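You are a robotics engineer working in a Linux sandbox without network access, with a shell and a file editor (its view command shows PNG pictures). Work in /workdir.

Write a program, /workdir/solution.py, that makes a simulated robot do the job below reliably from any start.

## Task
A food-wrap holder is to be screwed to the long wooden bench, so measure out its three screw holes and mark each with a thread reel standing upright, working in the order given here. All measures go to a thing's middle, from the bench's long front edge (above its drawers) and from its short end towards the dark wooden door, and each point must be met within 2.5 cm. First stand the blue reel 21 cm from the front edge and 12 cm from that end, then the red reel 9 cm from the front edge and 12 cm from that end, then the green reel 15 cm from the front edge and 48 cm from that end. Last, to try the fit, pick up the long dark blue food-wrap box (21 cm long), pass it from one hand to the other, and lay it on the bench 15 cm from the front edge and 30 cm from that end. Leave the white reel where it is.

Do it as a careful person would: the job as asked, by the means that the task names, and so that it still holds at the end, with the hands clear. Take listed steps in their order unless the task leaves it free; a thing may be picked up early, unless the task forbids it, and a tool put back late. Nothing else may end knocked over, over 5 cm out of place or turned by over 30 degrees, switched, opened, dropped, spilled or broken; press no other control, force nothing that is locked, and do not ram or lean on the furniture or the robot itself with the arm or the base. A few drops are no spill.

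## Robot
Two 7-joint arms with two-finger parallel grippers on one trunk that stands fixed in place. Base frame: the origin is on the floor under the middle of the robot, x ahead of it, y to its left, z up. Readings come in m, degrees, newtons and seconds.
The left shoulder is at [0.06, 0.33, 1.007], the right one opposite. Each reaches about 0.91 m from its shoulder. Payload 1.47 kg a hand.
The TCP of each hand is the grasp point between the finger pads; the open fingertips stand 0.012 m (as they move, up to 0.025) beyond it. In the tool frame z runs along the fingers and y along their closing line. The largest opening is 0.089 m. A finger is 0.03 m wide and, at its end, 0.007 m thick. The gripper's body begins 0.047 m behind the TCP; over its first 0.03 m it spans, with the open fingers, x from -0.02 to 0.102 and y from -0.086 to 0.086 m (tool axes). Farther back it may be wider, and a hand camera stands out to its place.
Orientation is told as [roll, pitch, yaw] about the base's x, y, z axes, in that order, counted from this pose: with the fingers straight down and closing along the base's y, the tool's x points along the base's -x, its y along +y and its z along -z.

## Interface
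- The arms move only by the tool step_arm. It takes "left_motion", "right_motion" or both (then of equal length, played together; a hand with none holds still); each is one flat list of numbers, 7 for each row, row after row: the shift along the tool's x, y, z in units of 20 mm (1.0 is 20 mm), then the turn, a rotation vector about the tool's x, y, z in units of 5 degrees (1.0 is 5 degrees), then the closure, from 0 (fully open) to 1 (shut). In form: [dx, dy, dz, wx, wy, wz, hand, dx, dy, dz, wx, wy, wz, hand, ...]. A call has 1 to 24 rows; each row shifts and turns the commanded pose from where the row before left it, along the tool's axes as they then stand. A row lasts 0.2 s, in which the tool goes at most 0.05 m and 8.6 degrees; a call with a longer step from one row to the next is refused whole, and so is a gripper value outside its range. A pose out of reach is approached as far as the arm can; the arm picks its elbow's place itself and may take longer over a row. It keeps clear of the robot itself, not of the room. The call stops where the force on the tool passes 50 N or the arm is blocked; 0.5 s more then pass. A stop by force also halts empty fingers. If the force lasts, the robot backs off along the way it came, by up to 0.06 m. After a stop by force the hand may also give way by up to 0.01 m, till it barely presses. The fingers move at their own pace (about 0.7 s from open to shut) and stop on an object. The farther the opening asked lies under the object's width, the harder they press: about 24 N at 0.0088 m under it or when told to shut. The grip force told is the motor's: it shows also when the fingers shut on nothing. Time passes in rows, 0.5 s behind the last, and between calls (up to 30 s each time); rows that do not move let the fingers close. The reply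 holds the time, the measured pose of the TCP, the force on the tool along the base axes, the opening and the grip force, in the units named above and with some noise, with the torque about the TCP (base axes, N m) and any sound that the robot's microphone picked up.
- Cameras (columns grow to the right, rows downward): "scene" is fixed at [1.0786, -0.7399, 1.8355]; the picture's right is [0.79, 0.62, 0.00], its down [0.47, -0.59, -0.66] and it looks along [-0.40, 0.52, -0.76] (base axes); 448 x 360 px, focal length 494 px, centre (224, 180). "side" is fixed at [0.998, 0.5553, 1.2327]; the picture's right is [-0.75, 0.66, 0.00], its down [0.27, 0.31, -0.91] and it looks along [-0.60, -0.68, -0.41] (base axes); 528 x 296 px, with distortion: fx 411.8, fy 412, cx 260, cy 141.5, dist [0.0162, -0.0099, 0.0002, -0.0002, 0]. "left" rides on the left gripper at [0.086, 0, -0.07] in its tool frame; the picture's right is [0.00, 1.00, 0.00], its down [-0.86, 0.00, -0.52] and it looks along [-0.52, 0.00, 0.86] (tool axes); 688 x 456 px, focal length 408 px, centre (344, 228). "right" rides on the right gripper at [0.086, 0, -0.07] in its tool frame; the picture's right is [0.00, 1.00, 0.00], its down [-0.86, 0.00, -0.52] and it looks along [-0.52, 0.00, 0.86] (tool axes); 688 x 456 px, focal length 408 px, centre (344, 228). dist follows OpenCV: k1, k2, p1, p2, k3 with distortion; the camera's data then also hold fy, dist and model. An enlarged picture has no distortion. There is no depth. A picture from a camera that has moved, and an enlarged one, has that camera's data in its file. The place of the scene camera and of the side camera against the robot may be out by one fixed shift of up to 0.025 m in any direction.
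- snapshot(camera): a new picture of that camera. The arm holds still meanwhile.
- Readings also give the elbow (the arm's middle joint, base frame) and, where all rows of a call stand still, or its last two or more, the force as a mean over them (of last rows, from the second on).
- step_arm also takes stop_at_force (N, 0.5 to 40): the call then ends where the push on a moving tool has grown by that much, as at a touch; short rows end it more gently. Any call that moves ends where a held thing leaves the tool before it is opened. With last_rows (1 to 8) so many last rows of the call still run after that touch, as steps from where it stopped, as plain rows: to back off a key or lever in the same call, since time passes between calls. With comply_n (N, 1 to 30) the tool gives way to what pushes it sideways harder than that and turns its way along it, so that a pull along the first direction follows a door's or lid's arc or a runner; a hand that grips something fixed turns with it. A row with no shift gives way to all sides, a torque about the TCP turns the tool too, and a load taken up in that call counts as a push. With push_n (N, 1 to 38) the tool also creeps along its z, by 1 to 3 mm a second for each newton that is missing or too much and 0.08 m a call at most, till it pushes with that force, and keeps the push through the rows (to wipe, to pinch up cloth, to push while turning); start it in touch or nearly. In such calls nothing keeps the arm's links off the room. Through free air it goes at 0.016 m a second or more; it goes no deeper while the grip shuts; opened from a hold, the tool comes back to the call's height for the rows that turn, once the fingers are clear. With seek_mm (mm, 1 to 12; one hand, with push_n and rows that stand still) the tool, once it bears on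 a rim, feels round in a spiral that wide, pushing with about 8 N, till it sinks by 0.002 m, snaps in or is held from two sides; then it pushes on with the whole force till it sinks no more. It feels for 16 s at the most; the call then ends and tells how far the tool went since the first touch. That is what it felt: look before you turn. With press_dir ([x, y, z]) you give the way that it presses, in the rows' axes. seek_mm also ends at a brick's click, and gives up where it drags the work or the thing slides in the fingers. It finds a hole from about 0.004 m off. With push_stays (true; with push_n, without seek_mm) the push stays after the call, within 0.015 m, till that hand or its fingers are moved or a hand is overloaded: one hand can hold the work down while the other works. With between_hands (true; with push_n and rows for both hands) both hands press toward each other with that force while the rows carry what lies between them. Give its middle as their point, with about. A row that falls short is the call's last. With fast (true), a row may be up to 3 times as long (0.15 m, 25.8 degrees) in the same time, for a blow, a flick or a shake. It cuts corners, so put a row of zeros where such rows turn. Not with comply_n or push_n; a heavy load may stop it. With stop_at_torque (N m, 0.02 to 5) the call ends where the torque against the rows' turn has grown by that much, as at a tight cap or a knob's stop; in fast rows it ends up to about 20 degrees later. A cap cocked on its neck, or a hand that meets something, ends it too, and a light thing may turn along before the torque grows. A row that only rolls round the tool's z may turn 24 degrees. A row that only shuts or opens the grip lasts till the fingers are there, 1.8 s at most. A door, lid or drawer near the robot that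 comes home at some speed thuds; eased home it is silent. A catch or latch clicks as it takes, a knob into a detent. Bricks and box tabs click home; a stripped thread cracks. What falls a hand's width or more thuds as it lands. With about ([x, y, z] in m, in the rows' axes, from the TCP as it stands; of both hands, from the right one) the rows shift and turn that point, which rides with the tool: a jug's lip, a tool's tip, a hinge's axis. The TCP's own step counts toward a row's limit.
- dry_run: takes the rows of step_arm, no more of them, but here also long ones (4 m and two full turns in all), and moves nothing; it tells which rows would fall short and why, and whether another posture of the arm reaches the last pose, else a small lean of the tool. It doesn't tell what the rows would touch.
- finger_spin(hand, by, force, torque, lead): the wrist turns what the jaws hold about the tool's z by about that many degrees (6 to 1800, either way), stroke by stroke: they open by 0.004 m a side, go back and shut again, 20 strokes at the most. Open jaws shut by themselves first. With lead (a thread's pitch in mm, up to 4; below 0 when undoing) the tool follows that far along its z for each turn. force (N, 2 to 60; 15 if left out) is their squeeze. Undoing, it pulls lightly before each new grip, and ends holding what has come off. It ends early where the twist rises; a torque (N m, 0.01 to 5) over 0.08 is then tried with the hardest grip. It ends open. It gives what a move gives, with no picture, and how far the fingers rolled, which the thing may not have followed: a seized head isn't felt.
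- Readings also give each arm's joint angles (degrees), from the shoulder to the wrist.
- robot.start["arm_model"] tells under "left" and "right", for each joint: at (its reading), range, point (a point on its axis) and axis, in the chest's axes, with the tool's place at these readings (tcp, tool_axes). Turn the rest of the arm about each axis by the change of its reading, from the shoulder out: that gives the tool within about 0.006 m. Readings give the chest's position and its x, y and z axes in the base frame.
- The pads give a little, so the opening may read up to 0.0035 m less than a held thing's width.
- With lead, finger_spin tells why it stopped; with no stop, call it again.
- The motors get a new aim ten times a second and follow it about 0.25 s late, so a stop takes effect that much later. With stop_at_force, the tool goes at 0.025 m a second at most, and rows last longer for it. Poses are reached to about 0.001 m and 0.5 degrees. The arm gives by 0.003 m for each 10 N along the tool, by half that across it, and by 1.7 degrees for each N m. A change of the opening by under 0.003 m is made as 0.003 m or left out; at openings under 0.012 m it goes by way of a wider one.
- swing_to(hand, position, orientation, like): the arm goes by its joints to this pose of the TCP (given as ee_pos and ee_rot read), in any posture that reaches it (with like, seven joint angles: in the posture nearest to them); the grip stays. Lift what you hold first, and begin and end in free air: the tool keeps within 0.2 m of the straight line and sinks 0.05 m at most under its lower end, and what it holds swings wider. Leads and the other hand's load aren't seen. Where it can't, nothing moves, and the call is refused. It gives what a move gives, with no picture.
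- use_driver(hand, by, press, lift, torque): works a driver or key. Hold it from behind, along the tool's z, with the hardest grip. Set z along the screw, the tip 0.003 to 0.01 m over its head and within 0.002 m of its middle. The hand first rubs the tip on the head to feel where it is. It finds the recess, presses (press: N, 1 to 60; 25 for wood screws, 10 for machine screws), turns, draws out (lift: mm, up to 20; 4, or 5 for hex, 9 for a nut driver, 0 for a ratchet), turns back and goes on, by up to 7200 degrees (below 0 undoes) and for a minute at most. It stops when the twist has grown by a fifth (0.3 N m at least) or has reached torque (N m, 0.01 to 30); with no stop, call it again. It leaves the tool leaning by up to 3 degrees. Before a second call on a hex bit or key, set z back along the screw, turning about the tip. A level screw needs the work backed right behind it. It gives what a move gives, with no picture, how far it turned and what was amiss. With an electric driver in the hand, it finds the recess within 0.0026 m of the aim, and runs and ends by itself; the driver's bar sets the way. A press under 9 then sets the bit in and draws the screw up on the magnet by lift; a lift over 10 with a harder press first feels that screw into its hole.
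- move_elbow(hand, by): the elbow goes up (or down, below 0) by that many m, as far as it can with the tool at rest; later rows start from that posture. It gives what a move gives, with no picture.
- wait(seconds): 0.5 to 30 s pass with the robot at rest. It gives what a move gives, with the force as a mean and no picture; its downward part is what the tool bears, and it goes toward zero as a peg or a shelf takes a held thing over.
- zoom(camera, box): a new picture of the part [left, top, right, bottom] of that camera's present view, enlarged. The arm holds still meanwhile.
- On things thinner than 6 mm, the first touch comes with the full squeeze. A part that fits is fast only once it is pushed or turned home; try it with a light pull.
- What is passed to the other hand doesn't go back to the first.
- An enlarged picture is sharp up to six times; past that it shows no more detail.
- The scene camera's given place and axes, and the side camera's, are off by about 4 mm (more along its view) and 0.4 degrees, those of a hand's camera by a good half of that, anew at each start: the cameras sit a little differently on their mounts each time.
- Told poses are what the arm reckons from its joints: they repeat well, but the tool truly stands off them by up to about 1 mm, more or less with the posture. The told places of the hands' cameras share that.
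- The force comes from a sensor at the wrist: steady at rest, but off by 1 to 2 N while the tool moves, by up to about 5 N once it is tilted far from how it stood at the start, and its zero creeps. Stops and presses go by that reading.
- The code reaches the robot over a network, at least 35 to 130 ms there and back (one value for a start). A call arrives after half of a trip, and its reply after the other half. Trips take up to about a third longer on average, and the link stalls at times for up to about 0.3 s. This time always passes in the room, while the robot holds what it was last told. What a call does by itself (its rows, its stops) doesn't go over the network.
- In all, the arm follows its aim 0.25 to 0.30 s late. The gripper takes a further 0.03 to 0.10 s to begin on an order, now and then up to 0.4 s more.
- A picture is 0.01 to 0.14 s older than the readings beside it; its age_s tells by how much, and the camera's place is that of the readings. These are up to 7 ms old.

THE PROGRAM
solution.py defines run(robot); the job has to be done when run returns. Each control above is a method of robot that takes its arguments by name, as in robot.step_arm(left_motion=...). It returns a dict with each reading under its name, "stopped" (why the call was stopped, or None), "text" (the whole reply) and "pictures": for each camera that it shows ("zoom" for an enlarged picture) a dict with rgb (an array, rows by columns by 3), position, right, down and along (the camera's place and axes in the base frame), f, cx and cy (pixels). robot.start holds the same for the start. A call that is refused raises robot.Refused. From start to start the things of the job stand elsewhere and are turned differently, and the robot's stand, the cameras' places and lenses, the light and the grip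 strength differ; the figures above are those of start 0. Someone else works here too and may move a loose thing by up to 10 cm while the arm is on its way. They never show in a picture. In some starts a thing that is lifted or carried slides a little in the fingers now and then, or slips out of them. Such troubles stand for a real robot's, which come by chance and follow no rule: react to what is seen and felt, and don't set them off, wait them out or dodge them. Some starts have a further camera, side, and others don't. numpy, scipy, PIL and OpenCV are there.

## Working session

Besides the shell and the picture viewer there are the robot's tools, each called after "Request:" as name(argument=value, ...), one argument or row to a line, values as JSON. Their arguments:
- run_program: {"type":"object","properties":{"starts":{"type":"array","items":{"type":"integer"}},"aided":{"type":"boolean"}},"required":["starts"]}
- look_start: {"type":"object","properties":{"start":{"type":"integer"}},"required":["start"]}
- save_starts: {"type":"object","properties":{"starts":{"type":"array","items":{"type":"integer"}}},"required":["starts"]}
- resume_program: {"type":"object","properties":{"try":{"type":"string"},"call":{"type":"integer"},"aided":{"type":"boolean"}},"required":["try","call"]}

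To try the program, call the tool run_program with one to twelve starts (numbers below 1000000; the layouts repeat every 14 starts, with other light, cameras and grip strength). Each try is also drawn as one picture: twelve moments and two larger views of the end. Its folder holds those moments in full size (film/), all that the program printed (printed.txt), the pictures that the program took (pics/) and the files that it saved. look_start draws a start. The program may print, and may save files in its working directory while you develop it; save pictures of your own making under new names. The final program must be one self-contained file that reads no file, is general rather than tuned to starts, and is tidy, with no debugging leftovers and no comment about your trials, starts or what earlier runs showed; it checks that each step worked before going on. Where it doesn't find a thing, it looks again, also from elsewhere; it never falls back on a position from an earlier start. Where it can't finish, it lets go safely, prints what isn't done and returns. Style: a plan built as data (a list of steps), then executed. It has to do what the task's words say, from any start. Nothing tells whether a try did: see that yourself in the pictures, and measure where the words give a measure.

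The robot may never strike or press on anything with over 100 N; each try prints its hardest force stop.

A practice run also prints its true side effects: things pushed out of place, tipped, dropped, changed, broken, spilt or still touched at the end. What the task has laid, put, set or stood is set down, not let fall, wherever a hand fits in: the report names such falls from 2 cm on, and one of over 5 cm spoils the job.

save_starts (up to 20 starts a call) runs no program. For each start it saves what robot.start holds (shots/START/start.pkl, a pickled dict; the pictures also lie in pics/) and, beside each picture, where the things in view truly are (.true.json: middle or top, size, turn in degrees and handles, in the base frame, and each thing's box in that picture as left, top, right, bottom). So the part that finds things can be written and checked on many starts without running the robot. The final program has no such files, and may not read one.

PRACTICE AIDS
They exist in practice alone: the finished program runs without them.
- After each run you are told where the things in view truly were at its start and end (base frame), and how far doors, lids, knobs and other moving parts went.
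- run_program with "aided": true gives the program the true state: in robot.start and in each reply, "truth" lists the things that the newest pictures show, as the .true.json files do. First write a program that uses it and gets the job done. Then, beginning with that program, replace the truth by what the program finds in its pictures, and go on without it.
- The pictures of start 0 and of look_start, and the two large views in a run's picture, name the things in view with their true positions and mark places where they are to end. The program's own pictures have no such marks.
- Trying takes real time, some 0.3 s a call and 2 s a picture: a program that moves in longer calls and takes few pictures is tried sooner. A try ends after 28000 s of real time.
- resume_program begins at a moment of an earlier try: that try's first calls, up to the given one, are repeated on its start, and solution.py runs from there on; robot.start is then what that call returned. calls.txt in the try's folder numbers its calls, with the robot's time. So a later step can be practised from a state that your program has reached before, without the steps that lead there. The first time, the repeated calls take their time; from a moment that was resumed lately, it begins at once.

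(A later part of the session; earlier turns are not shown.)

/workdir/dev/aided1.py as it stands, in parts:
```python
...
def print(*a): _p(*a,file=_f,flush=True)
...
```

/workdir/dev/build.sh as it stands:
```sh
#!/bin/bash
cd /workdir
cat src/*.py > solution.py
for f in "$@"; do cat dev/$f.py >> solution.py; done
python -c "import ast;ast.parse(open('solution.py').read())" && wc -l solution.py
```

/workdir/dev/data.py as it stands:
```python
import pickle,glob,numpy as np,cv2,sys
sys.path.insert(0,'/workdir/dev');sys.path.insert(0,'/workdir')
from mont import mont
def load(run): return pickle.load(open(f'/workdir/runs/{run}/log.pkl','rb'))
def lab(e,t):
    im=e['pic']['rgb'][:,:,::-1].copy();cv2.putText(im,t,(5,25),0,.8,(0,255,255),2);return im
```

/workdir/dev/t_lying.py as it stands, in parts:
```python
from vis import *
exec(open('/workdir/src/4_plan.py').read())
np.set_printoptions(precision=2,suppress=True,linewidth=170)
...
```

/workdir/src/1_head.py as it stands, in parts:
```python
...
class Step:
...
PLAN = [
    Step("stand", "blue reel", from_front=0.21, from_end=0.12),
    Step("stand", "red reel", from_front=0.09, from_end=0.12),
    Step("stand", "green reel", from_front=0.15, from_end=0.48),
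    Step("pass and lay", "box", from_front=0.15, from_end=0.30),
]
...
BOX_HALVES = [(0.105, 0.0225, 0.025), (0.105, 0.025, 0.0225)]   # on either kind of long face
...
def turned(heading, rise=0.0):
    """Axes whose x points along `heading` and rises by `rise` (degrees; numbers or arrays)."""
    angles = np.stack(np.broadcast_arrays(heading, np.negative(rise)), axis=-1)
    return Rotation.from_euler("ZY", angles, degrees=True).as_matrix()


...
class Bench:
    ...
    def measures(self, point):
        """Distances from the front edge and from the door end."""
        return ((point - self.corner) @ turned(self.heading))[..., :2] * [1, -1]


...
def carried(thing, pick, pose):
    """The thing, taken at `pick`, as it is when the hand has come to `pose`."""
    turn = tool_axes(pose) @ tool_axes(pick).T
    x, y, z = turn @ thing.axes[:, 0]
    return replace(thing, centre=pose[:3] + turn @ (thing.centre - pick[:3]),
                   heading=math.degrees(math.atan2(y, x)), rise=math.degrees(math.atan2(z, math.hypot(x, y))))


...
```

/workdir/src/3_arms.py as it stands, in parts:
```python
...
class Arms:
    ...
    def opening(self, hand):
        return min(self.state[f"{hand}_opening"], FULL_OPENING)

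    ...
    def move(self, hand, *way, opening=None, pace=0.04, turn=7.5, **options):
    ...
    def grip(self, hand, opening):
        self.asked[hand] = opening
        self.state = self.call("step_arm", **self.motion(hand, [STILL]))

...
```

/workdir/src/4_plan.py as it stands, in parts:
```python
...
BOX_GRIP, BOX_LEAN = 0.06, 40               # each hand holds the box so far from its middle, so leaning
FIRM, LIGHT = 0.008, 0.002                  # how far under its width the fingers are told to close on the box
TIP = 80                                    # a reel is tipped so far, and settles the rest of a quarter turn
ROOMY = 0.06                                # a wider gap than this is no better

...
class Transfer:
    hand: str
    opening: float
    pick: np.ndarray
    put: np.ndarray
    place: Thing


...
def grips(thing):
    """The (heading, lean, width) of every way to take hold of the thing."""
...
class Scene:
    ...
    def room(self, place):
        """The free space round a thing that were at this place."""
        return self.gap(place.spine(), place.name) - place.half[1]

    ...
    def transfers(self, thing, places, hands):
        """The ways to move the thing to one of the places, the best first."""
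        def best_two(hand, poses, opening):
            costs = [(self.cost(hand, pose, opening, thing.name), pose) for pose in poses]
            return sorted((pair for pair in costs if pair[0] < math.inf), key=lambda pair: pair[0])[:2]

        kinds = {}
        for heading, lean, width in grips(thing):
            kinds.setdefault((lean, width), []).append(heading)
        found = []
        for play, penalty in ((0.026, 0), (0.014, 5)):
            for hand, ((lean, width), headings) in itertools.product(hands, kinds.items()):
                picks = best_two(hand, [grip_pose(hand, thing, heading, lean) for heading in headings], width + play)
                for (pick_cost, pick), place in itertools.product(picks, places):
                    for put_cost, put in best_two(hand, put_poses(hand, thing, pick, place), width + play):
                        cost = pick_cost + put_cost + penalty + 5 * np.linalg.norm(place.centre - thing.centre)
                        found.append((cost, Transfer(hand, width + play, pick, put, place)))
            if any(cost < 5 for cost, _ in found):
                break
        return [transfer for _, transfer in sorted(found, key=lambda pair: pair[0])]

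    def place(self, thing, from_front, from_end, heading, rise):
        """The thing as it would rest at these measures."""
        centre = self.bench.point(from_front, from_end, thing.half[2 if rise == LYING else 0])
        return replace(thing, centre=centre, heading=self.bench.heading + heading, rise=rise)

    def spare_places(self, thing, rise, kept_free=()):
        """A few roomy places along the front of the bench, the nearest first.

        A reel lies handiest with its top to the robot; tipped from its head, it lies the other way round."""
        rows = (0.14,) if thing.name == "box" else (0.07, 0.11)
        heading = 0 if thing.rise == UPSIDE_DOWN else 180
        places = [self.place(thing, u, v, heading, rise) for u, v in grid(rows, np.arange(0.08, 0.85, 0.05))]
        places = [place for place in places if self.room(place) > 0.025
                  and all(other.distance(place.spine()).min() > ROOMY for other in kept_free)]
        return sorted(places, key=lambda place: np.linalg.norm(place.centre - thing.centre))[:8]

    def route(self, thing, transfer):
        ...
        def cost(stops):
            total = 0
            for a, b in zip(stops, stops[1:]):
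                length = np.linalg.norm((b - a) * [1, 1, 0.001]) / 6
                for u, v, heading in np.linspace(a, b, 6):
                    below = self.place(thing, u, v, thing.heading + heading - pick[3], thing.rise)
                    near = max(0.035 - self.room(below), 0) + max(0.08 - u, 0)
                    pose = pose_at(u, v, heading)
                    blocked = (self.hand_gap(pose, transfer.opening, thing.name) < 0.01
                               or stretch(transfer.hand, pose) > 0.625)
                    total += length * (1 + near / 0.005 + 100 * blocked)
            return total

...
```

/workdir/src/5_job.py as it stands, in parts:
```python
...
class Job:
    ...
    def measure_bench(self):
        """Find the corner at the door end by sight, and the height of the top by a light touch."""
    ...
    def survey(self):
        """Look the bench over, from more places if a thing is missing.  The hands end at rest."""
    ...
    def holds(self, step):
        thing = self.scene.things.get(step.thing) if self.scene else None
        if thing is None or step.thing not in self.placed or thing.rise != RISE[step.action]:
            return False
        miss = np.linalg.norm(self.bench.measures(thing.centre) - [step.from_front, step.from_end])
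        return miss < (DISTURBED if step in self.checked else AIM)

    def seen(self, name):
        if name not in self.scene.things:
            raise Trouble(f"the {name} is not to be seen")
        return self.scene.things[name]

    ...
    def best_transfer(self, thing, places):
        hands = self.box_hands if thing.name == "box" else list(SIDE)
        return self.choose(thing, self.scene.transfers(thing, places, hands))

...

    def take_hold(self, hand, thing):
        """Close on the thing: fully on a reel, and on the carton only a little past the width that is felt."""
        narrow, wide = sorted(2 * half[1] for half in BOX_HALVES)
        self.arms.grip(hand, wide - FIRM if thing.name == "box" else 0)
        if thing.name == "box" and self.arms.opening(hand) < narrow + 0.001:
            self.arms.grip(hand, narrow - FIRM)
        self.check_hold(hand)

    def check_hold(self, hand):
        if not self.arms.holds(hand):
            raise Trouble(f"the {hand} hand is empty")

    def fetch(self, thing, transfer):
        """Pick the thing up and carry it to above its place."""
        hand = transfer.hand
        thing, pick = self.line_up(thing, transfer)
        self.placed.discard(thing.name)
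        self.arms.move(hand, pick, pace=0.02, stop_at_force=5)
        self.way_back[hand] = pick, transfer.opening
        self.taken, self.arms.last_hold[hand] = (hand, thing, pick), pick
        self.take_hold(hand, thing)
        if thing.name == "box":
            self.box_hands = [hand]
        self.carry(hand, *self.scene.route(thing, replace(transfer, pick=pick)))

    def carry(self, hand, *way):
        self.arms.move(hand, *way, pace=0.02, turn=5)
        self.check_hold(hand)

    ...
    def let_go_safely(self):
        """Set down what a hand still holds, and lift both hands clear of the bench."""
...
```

```bash
cd /workdir; python - <<'E'
def sub(f,a,b):
    s=open(f).read();assert s.count(a)==1,(f,a,s.count(a));open(f,'w').write(s.replace(a,b))
def cut(f,a,b,new):
    s=open(f).read();i=s.index(a);j=s.index(b,i);open(f,'w').write(s[:i]+new+s[j:])
p='src/4_plan.py';j='src/5_job.py'
sub(p,"FIRM, LIGHT = 0.008, 0.002                  # how far under its width the fingers are told to close on the box",
"FIRM, SNUG, LIGHT = 0.008, 0.0045, 0.002    # how far under a thing's width the fingers are told to close")
sub(p,"    hand: str\n    opening: float\n","    hand: str\n    width: float\n    opening: float\n")
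sub(p,"Transfer(hand, width + play, pick, put, place)","Transfer(hand, width, width + play, pick, put, place)")
cut(j,"    def take_hold","    def check_hold",'''    def take_hold(self, hand, thing, width):
        """Close a little past the thing's width; the box's depends on the face it lies on, and is felt."""
        narrow, wide = sorted(2 * half[1] for half in BOX_HALVES)
        self.arms.grip(hand, wide - FIRM if thing.name == "box" else width - SNUG)
        if thing.name == "box" and self.arms.opening(hand) < narrow + 0.001:
            self.arms.grip(hand, narrow - FIRM)
        self.check_hold(hand)

''')
sub(j,"self.take_hold(hand, thing)","self.take_hold(hand, thing, transfer.width)")
sub(j,"        self.arms.move(hand, *way, pace=0.02, turn=5)\n        self.check_hold","        self.arms.move(hand, *way, pace=0.015, turn=5)\n        self.check_hold")
E
cat > dev/probe_slip.py <<'E'


import pickle
SEED=2
def run(robot):
    job=Job(robot);A=job.arms;T={};rec=[];last={};fresh=set()
    call=A.call
    def call2(c,**k):
        r=call(c,**k)
        for t in r.get('truth') or []:
            if 'centre' in t: n=t['name'].replace(' thread','');T[n]=t;fresh.add(n)
        return r
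    A.call=call2
    job.measure_bench();job.survey();B=job.bench
    rng=np.random.default_rng(SEED+int(abs(robot.start['left_ee_pos'][0])*1e4))
    names=['blue reel','red reel','green reel']
    import builtins;pr=builtins.print;msgs=[]
    def attempt(action,*a):
        try: action(*a);return None
        except Trouble as t: job.let_go_safely();return str(t)
    try:
      for i in range(24):
        n=names[i%3]
        if n not in job.scene.things: rec.append(dict(n=n,missing=True,truth=T[n]));continue
        th=job.scene.things[n];v0=B.measures(th.centre)[1]
        for k in range(50):
            step=Step('stand',n,rng.uniform(.09,.21),rng.uniform(.1,.16) if v0>.26 else rng.uniform(.34,.5))
            if job.scene.room(job.scene.place(th,step.from_front,step.from_end,0,90))>.035 or i==13: break
        job.placed.discard(n)
        for k in range(10):
            e=dict(i=i,n=n,was=job.scene.things.get(n),t0=A.state['clock']);rec.append(e)
            e['trouble']=attempt(job.stand,step)
            if job.taken:
                h,t,p=job.taken;e['left']=carried(t,p,A.last_hold[h])
            fresh.clear();job.survey();s=e['seen']=job.scene.things.get(n);e['truth']=dict(T[n]) if n in fresh else None
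            if s is not None and s.on_end:
                down=T[n]['tilt']>135 if n in fresh else True
                if down!=(s.rise<0):
                    e['wrong']=True;job.known[n]=job.scene.things[n]=replace(s,rise=-90 if down else 90)
            if job.holds(step): break
        else: e['gaveup']=True
    finally:
        pickle.dump([{k:(vars(v) if isinstance(v,Thing) else v) for k,v in e.items()} for e in rec],open('slips.pkl','wb'))
E
cat > dev/t_slips.py <<'E'
from vis import *
np.set_printoptions(precision=0,suppress=True,linewidth=170)
c=Counter()
for run in sorted(sum([glob.glob('/workdir/runs/'+a) for a in sys.argv[1:]],[])):
    line='';cur=None
    def flush():
        global line
        if line.count('|')>1 or 'WRONG' in line or '!' in line: print(line)
    for e in pickle.load(open(run+'/slips.pkl','rb')):
        if e.get('missing'): print(run[-11:],'MISSING',e);continue
        if e['i']!=cur: flush();cur=e['i'];line=f"{run[-11:].strip('/')}#{cur} t{e['t0']:.0f}";c['jobs']+=1
        s=e.get('seen');l=e.get('left');tr=e.get('trouble');line+=' |'
        if tr:
            drop='left the tool' in tr;c['drop' if drop else 'other']+=1
            line+=' drop' if drop else ' !'+tr[:40]
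            if l and s:
                d=(s['centre']-l['centre'])*1e3
                line+=f" r{l['rise']:.0f} z{-d[2]:.0f}"
                if s['rise']==0: D=d@turned(s['heading']);line+=f" along{D[0]:.0f} aside{abs(D[1]):.0f}"
                else: line+=f" d{np.hypot(*d[:2]):.0f}"
                if drop: c[f"->{s['rise']}"]+=1
        line+=f" {s['rise']}" if s else ' !unseen'
        if e.get('wrong'): line+=' WRONG'+('' if e['truth'] else '?');c['wrong']+=1
        if e.get('gaveup'): line+=' !GAVEUP'
    flush()
print(dict(c))
E
dev/build.sh debug probe_slip
```

```text
1214 solution.py
```

Request:
run_program(
  starts=[0,2,3,4,7,9,10,11],
  aided=true,
)

```text
start 0: the program ran to its end; ended at 1050 s after 462 calls; force stops 0; side effects: none; picture: runs/014_start0/film.png
truly, at the start (base frame, m): blue thread reel middle [0.696, 0.006, 0.82], turned 62.0 degrees; front edge strip top [0.597, -0.58, 0.8], turned -90.0 degrees; red thread reel middle [0.602, -0.027, 0.82], turned 172.0 degrees; green thread reel middle [0.644, 0.091, 0.82], turned -150.0 degrees; food wrap box middle [0.631, -0.448, 0.825], turned 180.0 degrees
truly, at the end (base frame, m): blue thread reel middle [0.659, -0.091, 0.82], turned 2.0 degrees; front edge strip top [0.597, -0.58, 0.8], turned -90.0 degrees; red thread reel middle [0.659, 0.007, 0.82], turned 128.0 degrees; green thread reel middle [0.572, -0.041, 0.82], turned -157.0 degrees; food wrap box middle [0.631, -0.448, 0.825], turned 180.0 degrees
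truly, parts that move: spoon drawer slides from 0 (shut) to 320 (open) mm: 0 at the start, 0 to 0 on the way, 0 at the end; egg steamer start key slides from 0 (shut) to 3 (open) mm: -0 at the start, -0 to -0 on the way, -0 at the end; chopstick drawer slides from 0 (shut) to 320 (open) mm: 0 at the start, 0 to 0 on the way, 0 at the end

start 2: the program ran to its end; ended at 1223 s after 527 calls; force stops 0; side effects: none; picture: runs/014_start2/film.png
truly, at the start (base frame, m): blue thread reel middle [0.654, 0.063, 0.82], turned 71.0 degrees; front edge strip top [0.597, -0.53, 0.8], turned -90.0 degrees; red thread reel middle [0.583, 0.044, 0.82], turned -111.0 degrees; green thread reel middle [0.627, 0.118, 0.82], turned -4.0 degrees; food wrap box middle [0.598, -0.218, 0.825], turned 180.0 degrees
truly, at the end (base frame, m): blue thread reel middle [0.637, -0.077, 0.82], turned 113.0 degrees; front edge strip top [0.597, -0.53, 0.8], turned -90.0 degrees; red thread reel middle [0.573, -0.023, 0.82], turned 72.0 degrees; green thread reel middle [0.597, 0.063, 0.82], turned -30.0 degrees; food wrap box middle [0.598, -0.218, 0.825], turned 180.0 degrees
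truly, parts that move: spoon drawer slides from 0 (shut) to 320 (open) mm: 0 at the start, 0 to 0 on the way, 0 at the end; egg steamer start key slides from 0 (shut) to 3 (open) mm: -0 at the start, -0 to -0 on the way, -0 at the end; chopstick drawer slides from 0 (shut) to 320 (open) mm: 0 at the start, 0 to 0 on the way, 0 at the end

start 3: the program ran to its end; ended at 1854 s after 781 calls; force stops 0; side effects: reel tipped; reel on the floor; picture: runs/014_start3/film.png
truly, at the start (base frame, m): blue thread reel middle [0.688, -0.014, 0.82], turned 146.0 degrees; front edge strip top [0.597, -0.58, 0.8], turned -90.0 degrees; red thread reel middle [0.582, -0.013, 0.82], turned -128.0 degrees; green thread reel middle [0.615, 0.062, 0.82], turned -60.0 degrees; food wrap box middle [0.546, -0.336, 0.825], turned 180.0 degrees
truly, at the end (base frame, m): blue thread reel middle [0.651, -0.111, 0.82], turned -158.0 degrees; front edge strip top [0.597, -0.58, 0.8], turned -90.0 degrees; red thread reel middle [0.612, -0.035, 0.82], turned -105.0 degrees; green thread reel middle [0.295, 0.063, 0.015], turned -173.0 degrees; food wrap box middle [0.546, -0.336, 0.825], turned 180.0 degrees
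truly, parts that move: spoon drawer slides from 0 (shut) to 320 (open) mm: 0 at the start, 0 to 0 on the way, 0 at the end; egg steamer start key slides from 0 (shut) to 3 (open) mm: -0 at the start, -0 to -0 on the way, -0 at the end; chopstick drawer slides from 0 (shut) to 320 (open) mm: 0 at the start, 0 to 0 on the way, 0 at the end

start 4: the program ran to its end; ended at 1193 s after 535 calls; force stops 0; side effects: none; picture: runs/014_start4/film.png
truly, at the start (base frame, m): blue thread reel middle [0.757, 0.014, 0.82], turned -61.0 degrees; front edge strip top [0.647, -0.58, 0.8], turned -90.0 degrees; red thread reel middle [0.647, -0.008, 0.82], turned 79.0 degrees; green thread reel middle [0.689, 0.063, 0.82], turned 140.0 degrees; food wrap box middle [0.701, -0.297, 0.825], turned 180.0 degrees
truly, at the end (base frame, m): blue thread reel middle [0.672, -0.065, 0.82], turned -103.0 degrees; front edge strip top [0.647, -0.58, 0.8], turned -90.0 degrees; red thread reel middle [0.624, 0.021, 0.82], turned 114.0 degrees; green thread reel middle [0.727, -0.114, 0.82], turned -67.0 degrees; food wrap box middle [0.701, -0.297, 0.825], turned 180.0 degrees
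truly, parts that move: spoon drawer slides from 0 (shut) to 320 (open) mm: 0 at the start, 0 to 0 on the way, 0 at the end; egg steamer start key slides from 0 (shut) to 3 (open) mm: -0 at the start, -0 to -0 on the way, -0 at the end; chopstick drawer slides from 0 (shut) to 320 (open) mm: 0 at the start, 0 to 0 on the way, 0 at the end

start 7: the program ran to its end; ended at 1320 s after 589 calls; force stops 0; side effects: none; picture: runs/014_start7/film.png
truly, at the start (base frame, m): blue thread reel middle [0.666, -0.012, 0.82], turned 110.0 degrees; front edge strip top [0.597, -0.58, 0.8], turned -90.0 degrees; red thread reel middle [0.606, -0.008, 0.82], turned 52.0 degrees; green thread reel middle [0.647, 0.06, 0.82], turned 154.0 degrees; food wrap box middle [0.682, -0.197, 0.825], turned 180.0 degrees; white thread reel middle [0.76, 0.03, 0.82], turned 180.0 degrees
truly, at the end (base frame, m): blue thread reel middle [0.6, -0.071, 0.82], turned 172.0 degrees; front edge strip top [0.597, -0.58, 0.8], turned -90.0 degrees; red thread reel middle [0.655, -0.114, 0.82], turned 21.0 degrees; green thread reel middle [0.602, 0.0, 0.82], turned -144.0 degrees; food wrap box middle [0.682, -0.197, 0.825], turned 180.0 degrees
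truly, parts that move: spoon drawer slides from 0 (shut) to 320 (open) mm: 0 at the start, 0 to 0 on the way, 0 at the end; egg steamer start key slides from 0 (shut) to 3 (open) mm: -0 at the start, -0 to -0 on the way, -0 at the end; chopstick drawer slides from 0 (shut) to 320 (open) mm: 0 at the start, 0 to 0 on the way, 0 at the end

start 9: the program ran to its end; ended at 1213 s after 540 calls; force stops 0; side effects: none; picture: runs/014_start9/film.png
truly, at the start (base frame, m): blue thread reel middle [0.651, -0.032, 0.82], turned -68.0 degrees; front edge strip top [0.597, -0.58, 0.8], turned -90.0 degrees; red thread reel middle [0.551, 0.006, 0.82], turned 140.0 degrees; green thread reel middle [0.592, 0.097, 0.82], turned 94.0 degrees; food wrap box middle [0.559, -0.327, 0.825], turned -180.0 degrees
truly, at the end (base frame, m): blue thread reel middle [0.629, -0.023, 0.82], turned 11.0 degrees; front edge strip top [0.597, -0.58, 0.8], turned -90.0 degrees; red thread reel middle [0.582, -0.105, 0.82], turned 82.0 degrees; green thread reel middle [0.572, 0.014, 0.82], turned 52.0 degrees; food wrap box middle [0.559, -0.327, 0.825], turned -180.0 degrees
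truly, parts that move: spoon drawer slides from 0 (shut) to 320 (open) mm: 0 at the start, 0 to 0 on the way, 0 at the end; egg steamer start key slides from 0 (shut) to 3 (open) mm: -0 at the start, -0 to -0 on the way, -0 at the end; chopstick drawer slides from 0 (shut) to 320 (open) mm: 0 at the start, 0 to 0 on the way, 0 at the end

start 10: the program ran to its end; ended at 1243 s after 556 calls; force stops 0; side effects: none; picture: runs/014_start10/film.png
truly, at the start (base frame, m): blue thread reel middle [0.708, 0.007, 0.82], turned 1.0 degrees; front edge strip top [0.647, -0.58, 0.8], turned -90.0 degrees; red thread reel middle [0.62, -0.01, 0.82], turned 180.0 degrees; green thread reel middle [0.642, 0.058, 0.82], turned 91.0 degrees; food wrap box middle [0.733, -0.265, 0.825], turned 180.0 degrees
truly, at the end (base frame, m): blue thread reel middle [0.715, -0.052, 0.82], turned 172.0 degrees; front edge strip top [0.647, -0.58, 0.8], turned -90.0 degrees; red thread reel middle [0.665, -0.132, 0.82], turned -158.0 degrees; green thread reel middle [0.617, 0.012, 0.82], turned 82.0 degrees; food wrap box middle [0.733, -0.265, 0.825], turned 180.0 degrees
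truly, parts that move: spoon drawer slides from 0 (shut) to 320 (open) mm: 0 at the start, 0 to 0 on the way, 0 at the end; egg steamer start key slides from 0 (shut) to 3 (open) mm: -0 at the start, -0 to -0 on the way, -0 at the end; chopstick drawer slides from 0 (shut) to 320 (open) mm: 0 at the start, 0 to 0 on the way, 0 at the end

start 11: the program ran to its end; ended at 1393 s after 596 calls; force stops 0; side effects: none; picture: runs/014_start11/film.png
truly, at the start (base frame, m): blue thread reel middle [0.689, 0.0, 0.82], turned 85.0 degrees; front edge strip top [0.597, -0.58, 0.8], turned -90.0 degrees; red thread reel middle [0.597, 0.007, 0.82], turned -172.0 degrees; green thread reel middle [0.618, 0.076, 0.82], turned -89.0 degrees; food wrap box middle [0.648, -0.168, 0.825], turned 180.0 degrees
truly, at the end (base frame, m): blue thread reel middle [0.576, -0.081, 0.82], turned 26.0 degrees; front edge strip top [0.597, -0.58, 0.8], turned -90.0 degrees; red thread reel middle [0.678, -0.067, 0.82], turned -158.0 degrees; green thread reel middle [0.607, -0.007, 0.82], turned -80.0 degrees; food wrap box middle [0.648, -0.168, 0.825], turned 180.0 degrees
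truly, parts that move: spoon drawer slides from 0 (shut) to 320 (open) mm: 0 at the start, 0 to 0 on the way, 0 at the end; egg steamer start key slides from 0 (shut) to 3 (open) mm: -0 at the start, -0 to -0 on the way, -0 at the end; chopstick drawer slides from 0 (shut) to 320 (open) mm: 0 at the start, 0 to 0 on the way, 0 at the end
```

```bash
cd /workdir; python dev/t_slips.py '014_*'
```

```text
014_start0#11 t430 | drop r90 z64 along42 aside3 0 | 90 | 90
014_start0#14 t607 | 90 | 90
014_start0#20 t853 | 90 | 90
014_start0#21 t922 | drop r90 z60 d2 90 | 90
014_start10#0 t24 | drop r90 z49 along49 aside30 0 | 0 | 90 | 90
014_start10#2 t190 | drop r90 z60 d228 90 | 90 | 90
014_start10#3 t295 | 90 | 90
014_start10#7 t488 | drop r90 z60 d5 90 | 90
014_start10#8 t547 | 90 | 90
014_start10#14 t793 | 90 | 90
014_start10#17 t939 | drop r90 z60 d2 90 | 90
014_start10#20 t1068 | 90 | 90
014_start11#5 t276 | drop r90 z60 d4 90 | 90
014_start11#8 t410 | drop r90 z45 d304 90 | 90 | 90
014_start11#11 t577 | drop r90 z60 d5 90 | 90
014_start11#16 t853 | drop r90 z64 along45 aside79 0 | 90 WRONG | 0 | drop r0 z60 along4 aside2 0 | 90 | 90
014_start11#21 t1201 | !the left hand is empty r90 z57 along29 aside6 0 | 90 | drop r90 z60 d4 90 | 90
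014_start2#1 t68 | drop r90 z50 along51 aside7 0 | 90 | 90
014_start2#2 t179 | 90 | 90
014_start2#6 t359 | drop r90 z60 d3 90 | 90
014_start2#8 t455 | 90 | 90
014_start2#14 t712 | 90 | 90
014_start2#20 t981 | 90 | !the left hand is empty r90 z61 d3 90 | drop r90 z60 d4 90 | 90
014_start3#1 t60 | drop r90 z60 d5 90 | 90
014_start3#2 t119 | 90 | 90
014_start3#3 t184 | drop r90 z64 along40 aside13 0 | 90 | 90
014_start3#8 t427 | drop r90 z64 along28 aside54 0 | 0 | 90 WRONG | drop !unseen | !the green reel is not to be seen !unseen | !the green reel is not to be seen !unseen | !the green reel is not to be seen !unseen | !the green reel is not to be seen !unseen | !the green reel is not to be seen !unseen | !the green reel is not to be seen !unseen !GAVEUP
/014_start3 MISSING {'n': 'green reel', 'missing': True, 'truth': {'name': 'green thread reel', 'centre': [0.295, 0.063, 0.015], 'size': [0.032, 0.032, 0.04], 'yaw': -173.0, 'tilt': 90, 'foot_top_z': [-0.006, 0.036]}}
/014_start3 MISSING {'n': 'green reel', 'missing': True, 'truth': {'name': 'green thread reel', 'centre': [0.295, 0.063, 0.015], 'size': [0.032, 0.032, 0.04], 'yaw': -173.0, 'tilt': 90, 'foot_top_z': [-0.006, 0.036]}}
014_start3#13 t1064 | 90 | 90
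/014_start3 MISSING {'n': 'green reel', 'missing': True, 'truth': {'name': 'green thread reel', 'centre': [0.295, 0.063, 0.015], 'size': [0.032, 0.032, 0.04], 'yaw': -173.0, 'tilt': 90, 'foot_top_z': [-0.006, 0.036]}}
014_start3#18 t1352 | drop r90 z64 along40 aside1 0 | 90 | 90
/014_start3 MISSING {'n': 'green reel', 'missing': True, 'truth': {'name': 'green thread reel', 'centre': [0.295, 0.063, 0.015], 'size': [0.032, 0.032, 0.04], 'yaw': -173.0, 'tilt': 90, 'foot_top_z': [-0.006, 0.036]}}
/014_start3 MISSING {'n': 'green reel', 'missing': True, 'truth': {'name': 'green thread reel', 'centre': [0.295, 0.063, 0.015], 'size': [0.032, 0.032, 0.04], 'yaw': -173.0, 'tilt': 90, 'foot_top_z': [-0.006, 0.036]}}
014_start3#22 t1719 | drop r90 z60 d14 90 | 90
014_start4#2 t100 | 90 | 90
014_start4#4 t199 | drop r90 z60 d5 90 | 90
014_start4#8 t366 | 90 | 90
014_start4#13 t582 | 90 | 90
014_start4#14 t650 | 90 | 90
014_start4#18 t827 | drop r90 z60 d11 90 | 90
014_start4#20 t921 | 90 | 90
014_start4#22 t1026 | drop r90 z60 d10 90 | 90
014_start4#23 t1082 | drop r90 z64 along39 aside3 0 | 90 | 90
014_start7#0 t23 | drop r90 z64 along38 aside6 0 | 90 | 90
014_start7#1 t128 | drop r90 z60 d6 90 | 90
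014_start7#2 t187 | 90 | 90
014_start7#4 t283 | drop r90 z60 d13 90 | drop r90 z60 d73 -90 | 0 | 90 | 90
014_start7#7 t515 | drop r90 z64 along-123 aside8 0 | 90 | 90
014_start7#8 t616 | 90 | 90
014_start7#14 t872 | drop r90 z64 along38 aside8 0 | 90 | 90
014_start7#17 t1044 | drop r90 z60 d9 90 | 90
014_start9#2 t92 | 90 | !the left hand is empty r90 z36 d18 90 | drop r90 z60 d8 90 | 90
014_start9#5 t281 | drop r90 z60 d4 90 | 90
014_start9#8 t411 | 90 | 90
014_start9#13 t658 | 90 | 90
014_start9#17 t826 | drop r90 z64 along38 aside13 0 | 0 | 90 | 90
014_start9#20 t1042 | 90 | 90
{'jobs': 187, 'drop': 35, '->0': 13, '->90': 20, 'wrong': 2, 'other': 9, '->-90': 1}
```

```bash
cd /workdir; show(){ awk -v a=$2 -v b=$3 '{ if ($1+0>0) t=$1+0; if (t>=a && t<=b) print }' runs/$1/dbg.txt | grep -vE "find_box|   pic|find_reel (blue|red)|dry |transfers" | sed 's/ F \[.*\] q \[[^]]*\]//' | cut -c1-150; echo ----; }; show 014_start10 195 222; show 014_start11 418 440
```

```text
 199.3 step_ l [0.69, 0.266, 0.996] [-7.0, 7.0] op 0.0572 0.0  
 200.9 step_ l [0.698, 0.27, 0.897] [0.0, 8.0] op 0.0572 0.0  
  > look_closely blue reel [0.692, 0.27, 0.82] h0 r90 (0.1s)
 201.9 step_ l [0.69, 0.269, 0.895] [0.0, 8.0] op 0.0572 0.0  
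  > look_closely blue reel [0.692, 0.27, 0.82] h0 r90 (0.1s)
 202.9 step_ l [0.692, 0.27, 0.897] [0.0, 8.0] op 0.0572 0.0  
 206.2 step_ l [0.69, 0.27, 0.831] [0.0, 8.0] op 0.0572 0.1  
 207.6 step_ l [0.69, 0.27, 0.831] [0.0, 8.0] op 0.0295 18.5  
        truth blue thread reel [0.742, 0.269, 0.815] -123.0 90
 210.4 step_ l [0.692, 0.287, 0.89] [-15.0, 8.0] op 0.0272 0.1 stopped in row 12 (left hand): the held thing left the tool; the commanded  
!!! TROUBLE stopped in row 12 (left hand): the held thing left the tool
 212.1 step_ l [0.691, 0.288, 0.99] [-15.0, 8.0] op 0.0272 0.1  
 217.2 step_ l [0.471, 0.201, 1.089] [-180.0, -15.0] op 0.0 21.6  
  > find_reel green reel: green reel [0.643, 0.056, 0.82] h0 r90 q0.78 (0.3s)
  > choose left 0.066 [0.744, 0.263, 0.833, 57.06, 25.0] [0.631, 0.199, 0.833, -90.3, 25.0] (0.1s)
----
 420.4 step_ l [0.634, 0.217, 0.958] [-15.0, 0.0] op 0.0572 0.0  
 421.5 step_ l [0.634, 0.217, 0.895] [-15.0, 0.0] op 0.0572 0.1  
  > look_closely red reel [0.633, 0.216, 0.819] h0 r90 (0.1s)
 422.5 step_ l [0.633, 0.216, 0.893] [-15.0, 0.0] op 0.0572 0.0  
 425.7 step_ l [0.633, 0.216, 0.829] [-15.0, 0.0] op 0.0572 0.1  
 426.7 step_ l [0.633, 0.216, 0.829] [-15.0, -0.0] op 0.0297 17.7  
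 428.4 step_ l [0.625, 0.206, 0.889] [-15.0, 0.0] op 0.0265 0.1 stopped in row 6 (left hand): the held thing left the tool; the commanded p 
!!! TROUBLE stopped in row 6 (left hand): the held thing left the tool
 430.2 step_ l [0.625, 0.206, 0.99] [-15.0, 0.0] op 0.0265 0.0  
 435.4 step_ l [0.421, 0.195, 1.089] [-180.0, -15.0] op 0.0 23.0  
  > find_reel green reel: green reel [0.604, -0.086, 0.819] h0 r90 q0.70 (0.3s)
  > choose left 0.057 [0.636, 0.215, 0.829, -15.0, 0.0] [0.581, 0.136, 0.829, -15.1, 0.0] (0.1s)
----
```

```bash
cd /workdir; show(){ awk -v a=$2 -v b=$3 '{ if ($1+0>0) t=$1+0; if (t>=a && t<=b) print }' runs/$1/dbg.txt | grep -E "truth|choose|TROUBLE|left the" | sed 's/ F \[.*\] q \[[^]]*\]//' | cut -c1-150; echo ----; }; show 014_start3 427 600; show 014_start4 100 150
```

```text
  > choose left 0.057 [0.6, 0.008, 0.829, -30.0, 0.0] [0.57, 0.254, 0.829, 15.0, 0.0] (0.1s)
        truth green thread reel [0.651, 0.043, 0.815] 53.0 90
 443.4 step_ l [0.582, 0.033, 0.89] [-14.0, 0.0] op 0.0259 0.0 stopped in row 8 (left hand): the held thing left the tool; the commanded p 
!!! TROUBLE stopped in row 8 (left hand): the held thing left the tool
  > choose None (0.0s)
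  > choose left 0.066 [0.644, 0.037, 0.833, 52.334, 25.0] [0.58, -0.0, 0.833, -90.0, 25.0] (0.1s)
        truth green thread reel [0.613, 0.01, 0.875] -29.0 90
        truth green thread reel [0.58, -0.01, 0.875] -89.0 90
        truth green thread reel [0.579, -0.01, 0.815] -89.0 90
  > choose right 0.057 [0.57, -0.009, 0.833, 177.314, -25.0] [0.526, -0.017, 0.835, 30.0, 55.0] (0.4s)
        truth green thread reel [0.557, -0.018, 0.874] -175.0 90
        truth green thread reel [0.539, -0.008, 0.872] 177.0 130
        truth green thread reel [0.54, -0.008, 0.88] -173.0 169
        truth green thread reel [0.54, -0.008, 0.822] -173.0 170
        truth green thread reel [0.535, -0.011, 0.82] -173.0 180
  > choose right 0.057 [0.534, -0.006, 0.833, 75.0, -16.0] [0.528, -0.009, 0.825, 0.0, 64.0] (0.1s)
        truth green thread reel [0.573, -0.008, 0.88] 113.0 180
        truth green thread reel [0.401, -0.007, 0.528] 71.0 35
 552.5 step_ r [0.532, -0.008, 0.888] [-0.0, 47.0] op 0.0259 0.1 stopped in row 16 (right hand): the held thing left the tool; the commanded 
!!! TROUBLE stopped in row 16 (right hand): the held thing left the tool
        truth green thread reel [0.295, 0.063, 0.015] -173.0 90
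----
  > choose left 0.057 [0.625, 0.241, 0.828, -15.0, 0.0] [0.631, 0.138, 0.828, -14.8, 0.0] (0.1s)
        truth blue thread reel [0.632, 0.138, 0.88] -82.0 0
        truth blue thread reel [0.633, 0.138, 0.82] -82.0 0
  > choose left 0.057 [0.689, 0.064, 0.832, -30.0, 16.0] [0.617, 0.24, 0.832, -14.8, 16.0] (0.1s)
        truth green thread reel [0.64, 0.221, 0.88] 155.0 1
----
```

```bash
cd /workdir; python - <<'E'
def sub(f,a,b):
    s=open(f).read();assert s.count(a)==1,(f,a,s.count(a));open(f,'w').write(s.replace(a,b))
p='src/4_plan.py'
sub(p,"ROOMY = 0.06 ","BRINK = 0.13                                # what slips nearer to the front edge than this may tumble off\nROOMY = 0.06 ")
sub(p,'''        kinds = {}
        for heading, lean, width in grips(thing):''','''        def place_cost(place):
            brink = max(BRINK - self.bench.measures(place.centre)[0], 0) if len(places) > 1 else 0
            return 5 * np.linalg.norm(place.centre - thing.centre) + brink / 0.02

        kinds = {}
        for heading, lean, width in grips(thing):''')
sub(p,"penalty + 5 * np.linalg.norm(place.centre - thing.centre)","penalty + place_cost(place)")
sub(p,"else (0.07, 0.11)\n","else (0.07, 0.11, 0.15)\n")
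sub(p,"thing.centre))[:8]","thing.centre))[:12]")
sub(p,"A few roomy places along the front of the bench","A few roomy places on the front half of the bench")
sub(p,"near = max(0.035 - self.room(below), 0) + max(0.08 - u, 0)","near = max(0.035 - self.room(below), 0) + max(BRINK - u, 0) ** 2 / 0.2")
E
cat > dev/probe_box.py <<'E'


def run(robot):
    job=Job(robot);job.measure_bench();job.survey();step=PLAN[3]
    def do(step):
        for k in range(6):
            if job.holds(step): break
            job.attempt(job.stand if step.action=='stand' else job.pass_and_lay,step);job.survey()
        print(step.thing,job.holds(step),k,job.box_hands,job.box_passed)
    for s in PLAN[:3]: do(s)
    job.box_hands=['right'];b=job.seen('box')
    job.attempt(job.relocate,b,job.best_transfer(b,[job.scene.place(b,.15,.33,h,0) for h in (20,-30)]));job.survey()
    job.box_hands=['left'];do(step)
    b=job.seen('box');job.attempt(job.relocate,b,job.best_transfer(b,[job.scene.place(b,.13,.27,h,0) for h in (65,115)]));job.survey()
    do(step)
    _pk.dump(_LOG,open('log.pkl','wb'))
E
dev/build.sh debug probe_box
```

```text
1192 solution.py
```

Request:
run_program(
  starts=[1,4,9,11],
  aided=true,
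)

```text
start 1: the program ran to its end; ended at 319 s after 145 calls; force stops 0; side effects: none; picture: runs/015_start1/film.png
truly, at the start (base frame, m): blue thread reel middle [0.655, 0.023, 0.82], turned 71.0 degrees; front edge strip top [0.597, -0.53, 0.8], turned -90.0 degrees; red thread reel middle [0.555, 0.036, 0.82], turned 2.0 degrees; green thread reel middle [0.624, 0.099, 0.82], turned 62.0 degrees; food wrap box middle [0.572, -0.303, 0.825], turned -180.0 degrees; white thread reel middle [0.76, 0.08, 0.82], turned -180.0 degrees
truly, at the end (base frame, m): blue thread reel middle [0.682, 0.303, 0.82], turned 121.0 degrees; front edge strip top [0.597, -0.53, 0.8], turned -90.0 degrees; red thread reel middle [0.561, 0.304, 0.82], turned 29.0 degrees; green thread reel middle [0.618, -0.058, 0.82], turned 44.0 degrees; food wrap box middle [0.619, 0.122, 0.825], turned 89.0 degrees
truly, parts that move: spoon drawer slides from 0 (shut) to 320 (open) mm: 0 at the start, 0 to 0 on the way, 0 at the end; egg steamer start key slides from 0 (shut) to 3 (open) mm: -0 at the start, -0 to -0 on the way, -0 at the end; chopstick drawer slides from 0 (shut) to 320 (open) mm: 0 at the start, 0 to 0 on the way, 0 at the end
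Trouble: stopped in row 9 (left hand): the held thing left the tool.
blue reel True 2 ['left', 'right'] False
red reel True 1 ['left', 'right'] False
green reel True 1 ['left', 'right'] False
box True 1 ['right'] True
Trouble: stopped in row 7 (right hand): the held thing left the tool.
box True 1 ['right'] True

start 4: the program ran to its end; ended at 340 s after 162 calls; force stops 0; side effects: none; picture: runs/015_start4/film.png
truly, at the start (base frame, m): blue thread reel middle [0.757, 0.014, 0.82], turned -61.0 degrees; front edge strip top [0.647, -0.58, 0.8], turned -90.0 degrees; red thread reel middle [0.647, -0.008, 0.82], turned 79.0 degrees; green thread reel middle [0.689, 0.063, 0.82], turned 140.0 degrees; food wrap box middle [0.701, -0.297, 0.825], turned 180.0 degrees
truly, at the end (base frame, m): blue thread reel middle [0.732, 0.249, 0.82], turned -67.0 degrees; front edge strip top [0.647, -0.58, 0.8], turned -90.0 degrees; red thread reel middle [0.611, 0.248, 0.82], turned 79.0 degrees; green thread reel middle [0.672, -0.111, 0.82], turned 128.0 degrees; food wrap box middle [0.671, 0.067, 0.825], turned 90.0 degrees
truly, parts that move: spoon drawer slides from 0 (shut) to 320 (open) mm: 0 at the start, 0 to 0 on the way, 0 at the end; egg steamer start key slides from 0 (shut) to 3 (open) mm: -0 at the start, -0 to -0 on the way, -0 at the end; chopstick drawer slides from 0 (shut) to 320 (open) mm: 0 at the start, 0 to 0 on the way, 0 at the end
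Trouble: stopped in row 7 (left hand): the held thing left the tool.
blue reel True 2 ['left', 'right'] False
red reel True 1 ['left', 'right'] False
green reel True 1 ['left', 'right'] False
Trouble: stopped in row 5 (right hand): the held thing left the tool.
box True 2 ['right'] True
box True 1 ['right'] True

start 9: the program ran to its end; ended at 283 s after 133 calls; force stops 0; side effects: none; picture: runs/015_start9/film.png
truly, at the start (base frame, m): blue thread reel middle [0.651, -0.032, 0.82], turned -68.0 degrees; front edge strip top [0.597, -0.58, 0.8], turned -90.0 degrees; red thread reel middle [0.551, 0.006, 0.82], turned 140.0 degrees; green thread reel middle [0.592, 0.097, 0.82], turned 94.0 degrees; food wrap box middle [0.559, -0.327, 0.825], turned -180.0 degrees
truly, at the end (base frame, m): blue thread reel middle [0.682, 0.249, 0.82], turned -53.0 degrees; front edge strip top [0.597, -0.58, 0.8], turned -90.0 degrees; red thread reel middle [0.562, 0.248, 0.82], turned 149.0 degrees; green thread reel middle [0.624, -0.111, 0.82], turned 65.0 degrees; food wrap box middle [0.623, 0.066, 0.825], turned 90.0 degrees
truly, parts that move: spoon drawer slides from 0 (shut) to 320 (open) mm: 0 at the start, 0 to 0 on the way, 0 at the end; egg steamer start key slides from 0 (shut) to 3 (open) mm: -0 at the start, -0 to -0 on the way, -0 at the end; chopstick drawer slides from 0 (shut) to 320 (open) mm: 0 at the start, 0 to 0 on the way, 0 at the end
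blue reel True 1 ['left', 'right'] False
red reel True 1 ['left', 'right'] False
green reel True 1 ['left', 'right'] False
box True 1 ['right'] True
box True 1 ['right'] True

start 11: the program ran to its end; ended at 297 s after 136 calls; force stops 0; side effects: none; picture: runs/015_start11/film.png
truly, at the start (base frame, m): blue thread reel middle [0.689, 0.0, 0.82], turned 85.0 degrees; front edge strip top [0.597, -0.58, 0.8], turned -90.0 degrees; red thread reel middle [0.597, 0.007, 0.82], turned -172.0 degrees; green thread reel middle [0.618, 0.076, 0.82], turned -89.0 degrees; food wrap box middle [0.648, -0.168, 0.825], turned 180.0 degrees
truly, at the end (base frame, m): blue thread reel middle [0.68, 0.245, 0.82], turned 97.0 degrees; front edge strip top [0.597, -0.58, 0.8], turned -90.0 degrees; red thread reel middle [0.561, 0.246, 0.82], turned -128.0 degrees; green thread reel middle [0.622, -0.113, 0.82], turned 135.0 degrees; food wrap box middle [0.621, 0.067, 0.825], turned 90.0 degrees
truly, parts that move: spoon drawer slides from 0 (shut) to 320 (open) mm: 0 at the start, 0 to 0 on the way, 0 at the end; egg steamer start key slides from 0 (shut) to 3 (open) mm: -0 at the start, -0 to -0 on the way, -0 at the end; chopstick drawer slides from 0 (shut) to 320 (open) mm: 0 at the start, 0 to 0 on the way, 0 at the end
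blue reel True 1 ['left', 'right'] False
red reel True 1 ['left', 'right'] False
green reel True 1 ['left', 'right'] False
box True 1 ['right'] True
box True 1 ['right'] True
```

```bash
cd /workdir; dev/build.sh; python -m pyflakes solution.py 2>&1 | head; awk 'length>120 {print FILENAME": "FNR": "length}' solution.py; python - <<'E'
import ast,re
s=open('solution.py').read();t=ast.parse(s)
names=[n.name for n in ast.walk(t) if isinstance(n,(ast.FunctionDef,ast.ClassDef))]+[x.id for n in t.body if isinstance(n,ast.Assign) for y in n.targets for x in ast.walk(y) if isinstance(x,ast.Name)]
names+=[a.name for n in t.body if isinstance(n,(ast.Import,ast.ImportFrom)) for a in n.names if not a.asname]
print('used once:',[n for n in names if len(re.findall(r'\b'+n+r'\b',s))<2])
E
sed -n 1,16p src/4_plan.py; sed -n 10,26p src/5_job.py; sed -n '/def survey/,/def carry/p' src/5_job.py
```

```text
1127 solution.py
python3.13: No module named pyflakes
used once: []


# ---------------------------------------------------------------- choosing grips and ways

HIGH, HOVER, CARRY = 0.16, 0.065, 0.06      # heights over a grip: to travel, to look and to carry
BOX_GRIP, BOX_LEAN = 0.06, 40               # each hand holds the box so far from its middle, so leaning
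FIRM, SNUG, LIGHT = 0.008, 0.0045, 0.002    # how far under a thing's width the fingers are told to close
TIP = 80                                    # a reel is tipped so far, and settles the rest of a quarter turn
BRINK = 0.13                                # what slips nearer to the front edge than this may tumble off
ROOMY = 0.06                                # a wider gap than this is no better


@dataclass(frozen=True)
class Transfer:
    hand: str
    width: float
]
RISE = {"stand": UPRIGHT, "pass and lay": LYING}
REST_POSTURE = {"left": [58, -32, -27, 125, -21, 74, -142], "right": [73, -41, -38, 126, -32, 81, -136]}


class Job:
    def __init__(self, robot):
        self.arms = Arms(robot)
        self.bench = self.scene = None
        self.placed = set()         # the things that a hand has last set down at their places
        self.checked = set()        # the steps that have been seen to hold
        self.box_hands = list(SIDE)     # the hands that may pick up the box
        self.box_passed = False
        self.known = {}             # each thing as it was last held or surely seen
        self.taken = None           # the hand, the thing and the pick, if something was taken since the last look
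        self.way_back = {}          # for a hand that holds something: where it can set it down, and the opening

    def survey(self):
        """Look the bench over, from more places if a thing is missing.  The hands end at rest."""
        for hand in SIDE:
            self.rest(hand)
        views = [self.look(hand) for hand in SIDE]
        things = recognise(views, self.bench, {})
        clutter = find_clutter(views, self.bench)
        for lookout in LOOKOUTS[1:]:
            if len(things) < len(PLAN):
                for hand in SIDE:
                    with suppress(FellShort):
                        self.arms.move(hand, self.lookout_pose(*lookout[hand]))
                things = recognise([self.look(hand) for hand in SIDE], self.bench, things)
        if self.taken:
            hand, thing, pick = self.taken
            self.known[thing.name], self.taken = carried(thing, pick, self.arms.last_hold[hand]), None
        self.scene = Scene(self.bench, {name: self.judge(thing) for name, thing in things.items()}, clutter)
        for hand in SIDE:
            self.rest(hand)

    def judge(self, thing, closely=False):
        """A thing just seen, in the light of what is known: a reel gets its top, and a close look overrules."""
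        if thing.name == "box":
            return thing
        before = self.known.get(thing.name, thing)
        if not closely and before.rise == LYING and np.linalg.norm(before.centre - thing.centre) < 0.012:
            return before
        thing = top_first(thing, before)
        if closely or thing.on_end:
            self.known[thing.name] = thing
        return thing

    def holds(self, step):
        thing = self.scene.things.get(step.thing) if self.scene else None
        if thing is None or step.thing not in self.placed or thing.rise != RISE[step.action]:
            return False
        miss = np.linalg.norm(self.bench.measures(thing.centre) - [step.from_front, step.from_end])
        return miss < (DISTURBED if step in self.checked else AIM)

    def seen(self, name):
        if name not in self.scene.things:
            raise Trouble(f"the {name} is not to be seen")
        return self.scene.things[name]

    # -- handling

    def choose(self, thing, transfers):
        """The first transfer that the arm can follow from end to end, skipping more and more of like ones."""
        ranks = np.unique(np.geomspace(1, len(transfers), 24).astype(int)) if transfers else []
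        for transfer in (transfers[rank - 1] for rank in ranks):
            way = [raised(transfer.pick, HIGH), transfer.pick, *self.scene.route(thing, transfer), transfer.put]
            if self.arms.can_follow(transfer.hand, way + [raised(transfer.put, HIGH)]):
                return transfer
        return None

    def best_transfer(self, thing, places):
        hands = self.box_hands if thing.name == "box" else list(SIDE)
        return self.choose(thing, self.scene.transfers(thing, places, hands))

    def line_up(self, thing, transfer):
        """Hover over the thing till a close look bears out where it is; give the thing and the pick."""
        hand, pick, expected = transfer.hand, transfer.pick, thing
        self.arms.move(hand, raised(pick, HIGH), raised(pick, HOVER), opening=transfer.opening)
        for _ in range(3):
            seen = look_closely(self.look(hand), self.bench, expected)
            if seen is None:
                break
            seen = self.judge(seen, closely=True)
            turn = 0 if thing.on_end else wrap(seen.heading - thing.heading)
            if seen.rise != thing.rise or np.linalg.norm(seen.centre - thing.centre) > 0.025 or abs(turn) > 25:
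                break
            pick = bringing(thing.centre, transfer.pick, seen.centre, transfer.pick[3] + turn, transfer.pick[4])
            self.arms.move(hand, raised(pick, HOVER))
            if np.linalg.norm(seen.centre - expected.centre) < 0.008:
                return replace(seen, heading=thing.heading + turn), pick
            expected = seen
        raise Trouble(f"the {thing.name} is not as it seemed from afar")

    def take_hold(self, hand, thing, width):
        """Close a little past the thing's width; the box's depends on the face it lies on, and is felt."""
        narrow, wide = sorted(2 * half[1] for half in BOX_HALVES)
        self.arms.grip(hand, wide - FIRM if thing.name == "box" else width - SNUG)
        if thing.name == "box" and self.arms.opening(hand) < narrow + 0.001:
            self.arms.grip(hand, narrow - FIRM)
        self.check_hold(hand)

    def check_hold(self, hand):
        if not self.arms.holds(hand):
            raise Trouble(f"the {hand} hand is empty")

    def fetch(self, thing, transfer):
        """Pick the thing up and carry it to above its place."""
        hand = transfer.hand
        thing, pick = self.line_up(thing, transfer)
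        self.placed.discard(thing.name)
        self.arms.move(hand, pick, pace=0.02, stop_at_force=5)
        self.way_back[hand] = pick, transfer.opening
        self.taken, self.arms.last_hold[hand] = (hand, thing, pick), pick
        self.take_hold(hand, thing, transfer.width)
        if thing.name == "box":
            self.box_hands = [hand]
        self.carry(hand, *self.scene.route(thing, replace(transfer, pick=pick)))

    def carry(self, hand, *way):
```

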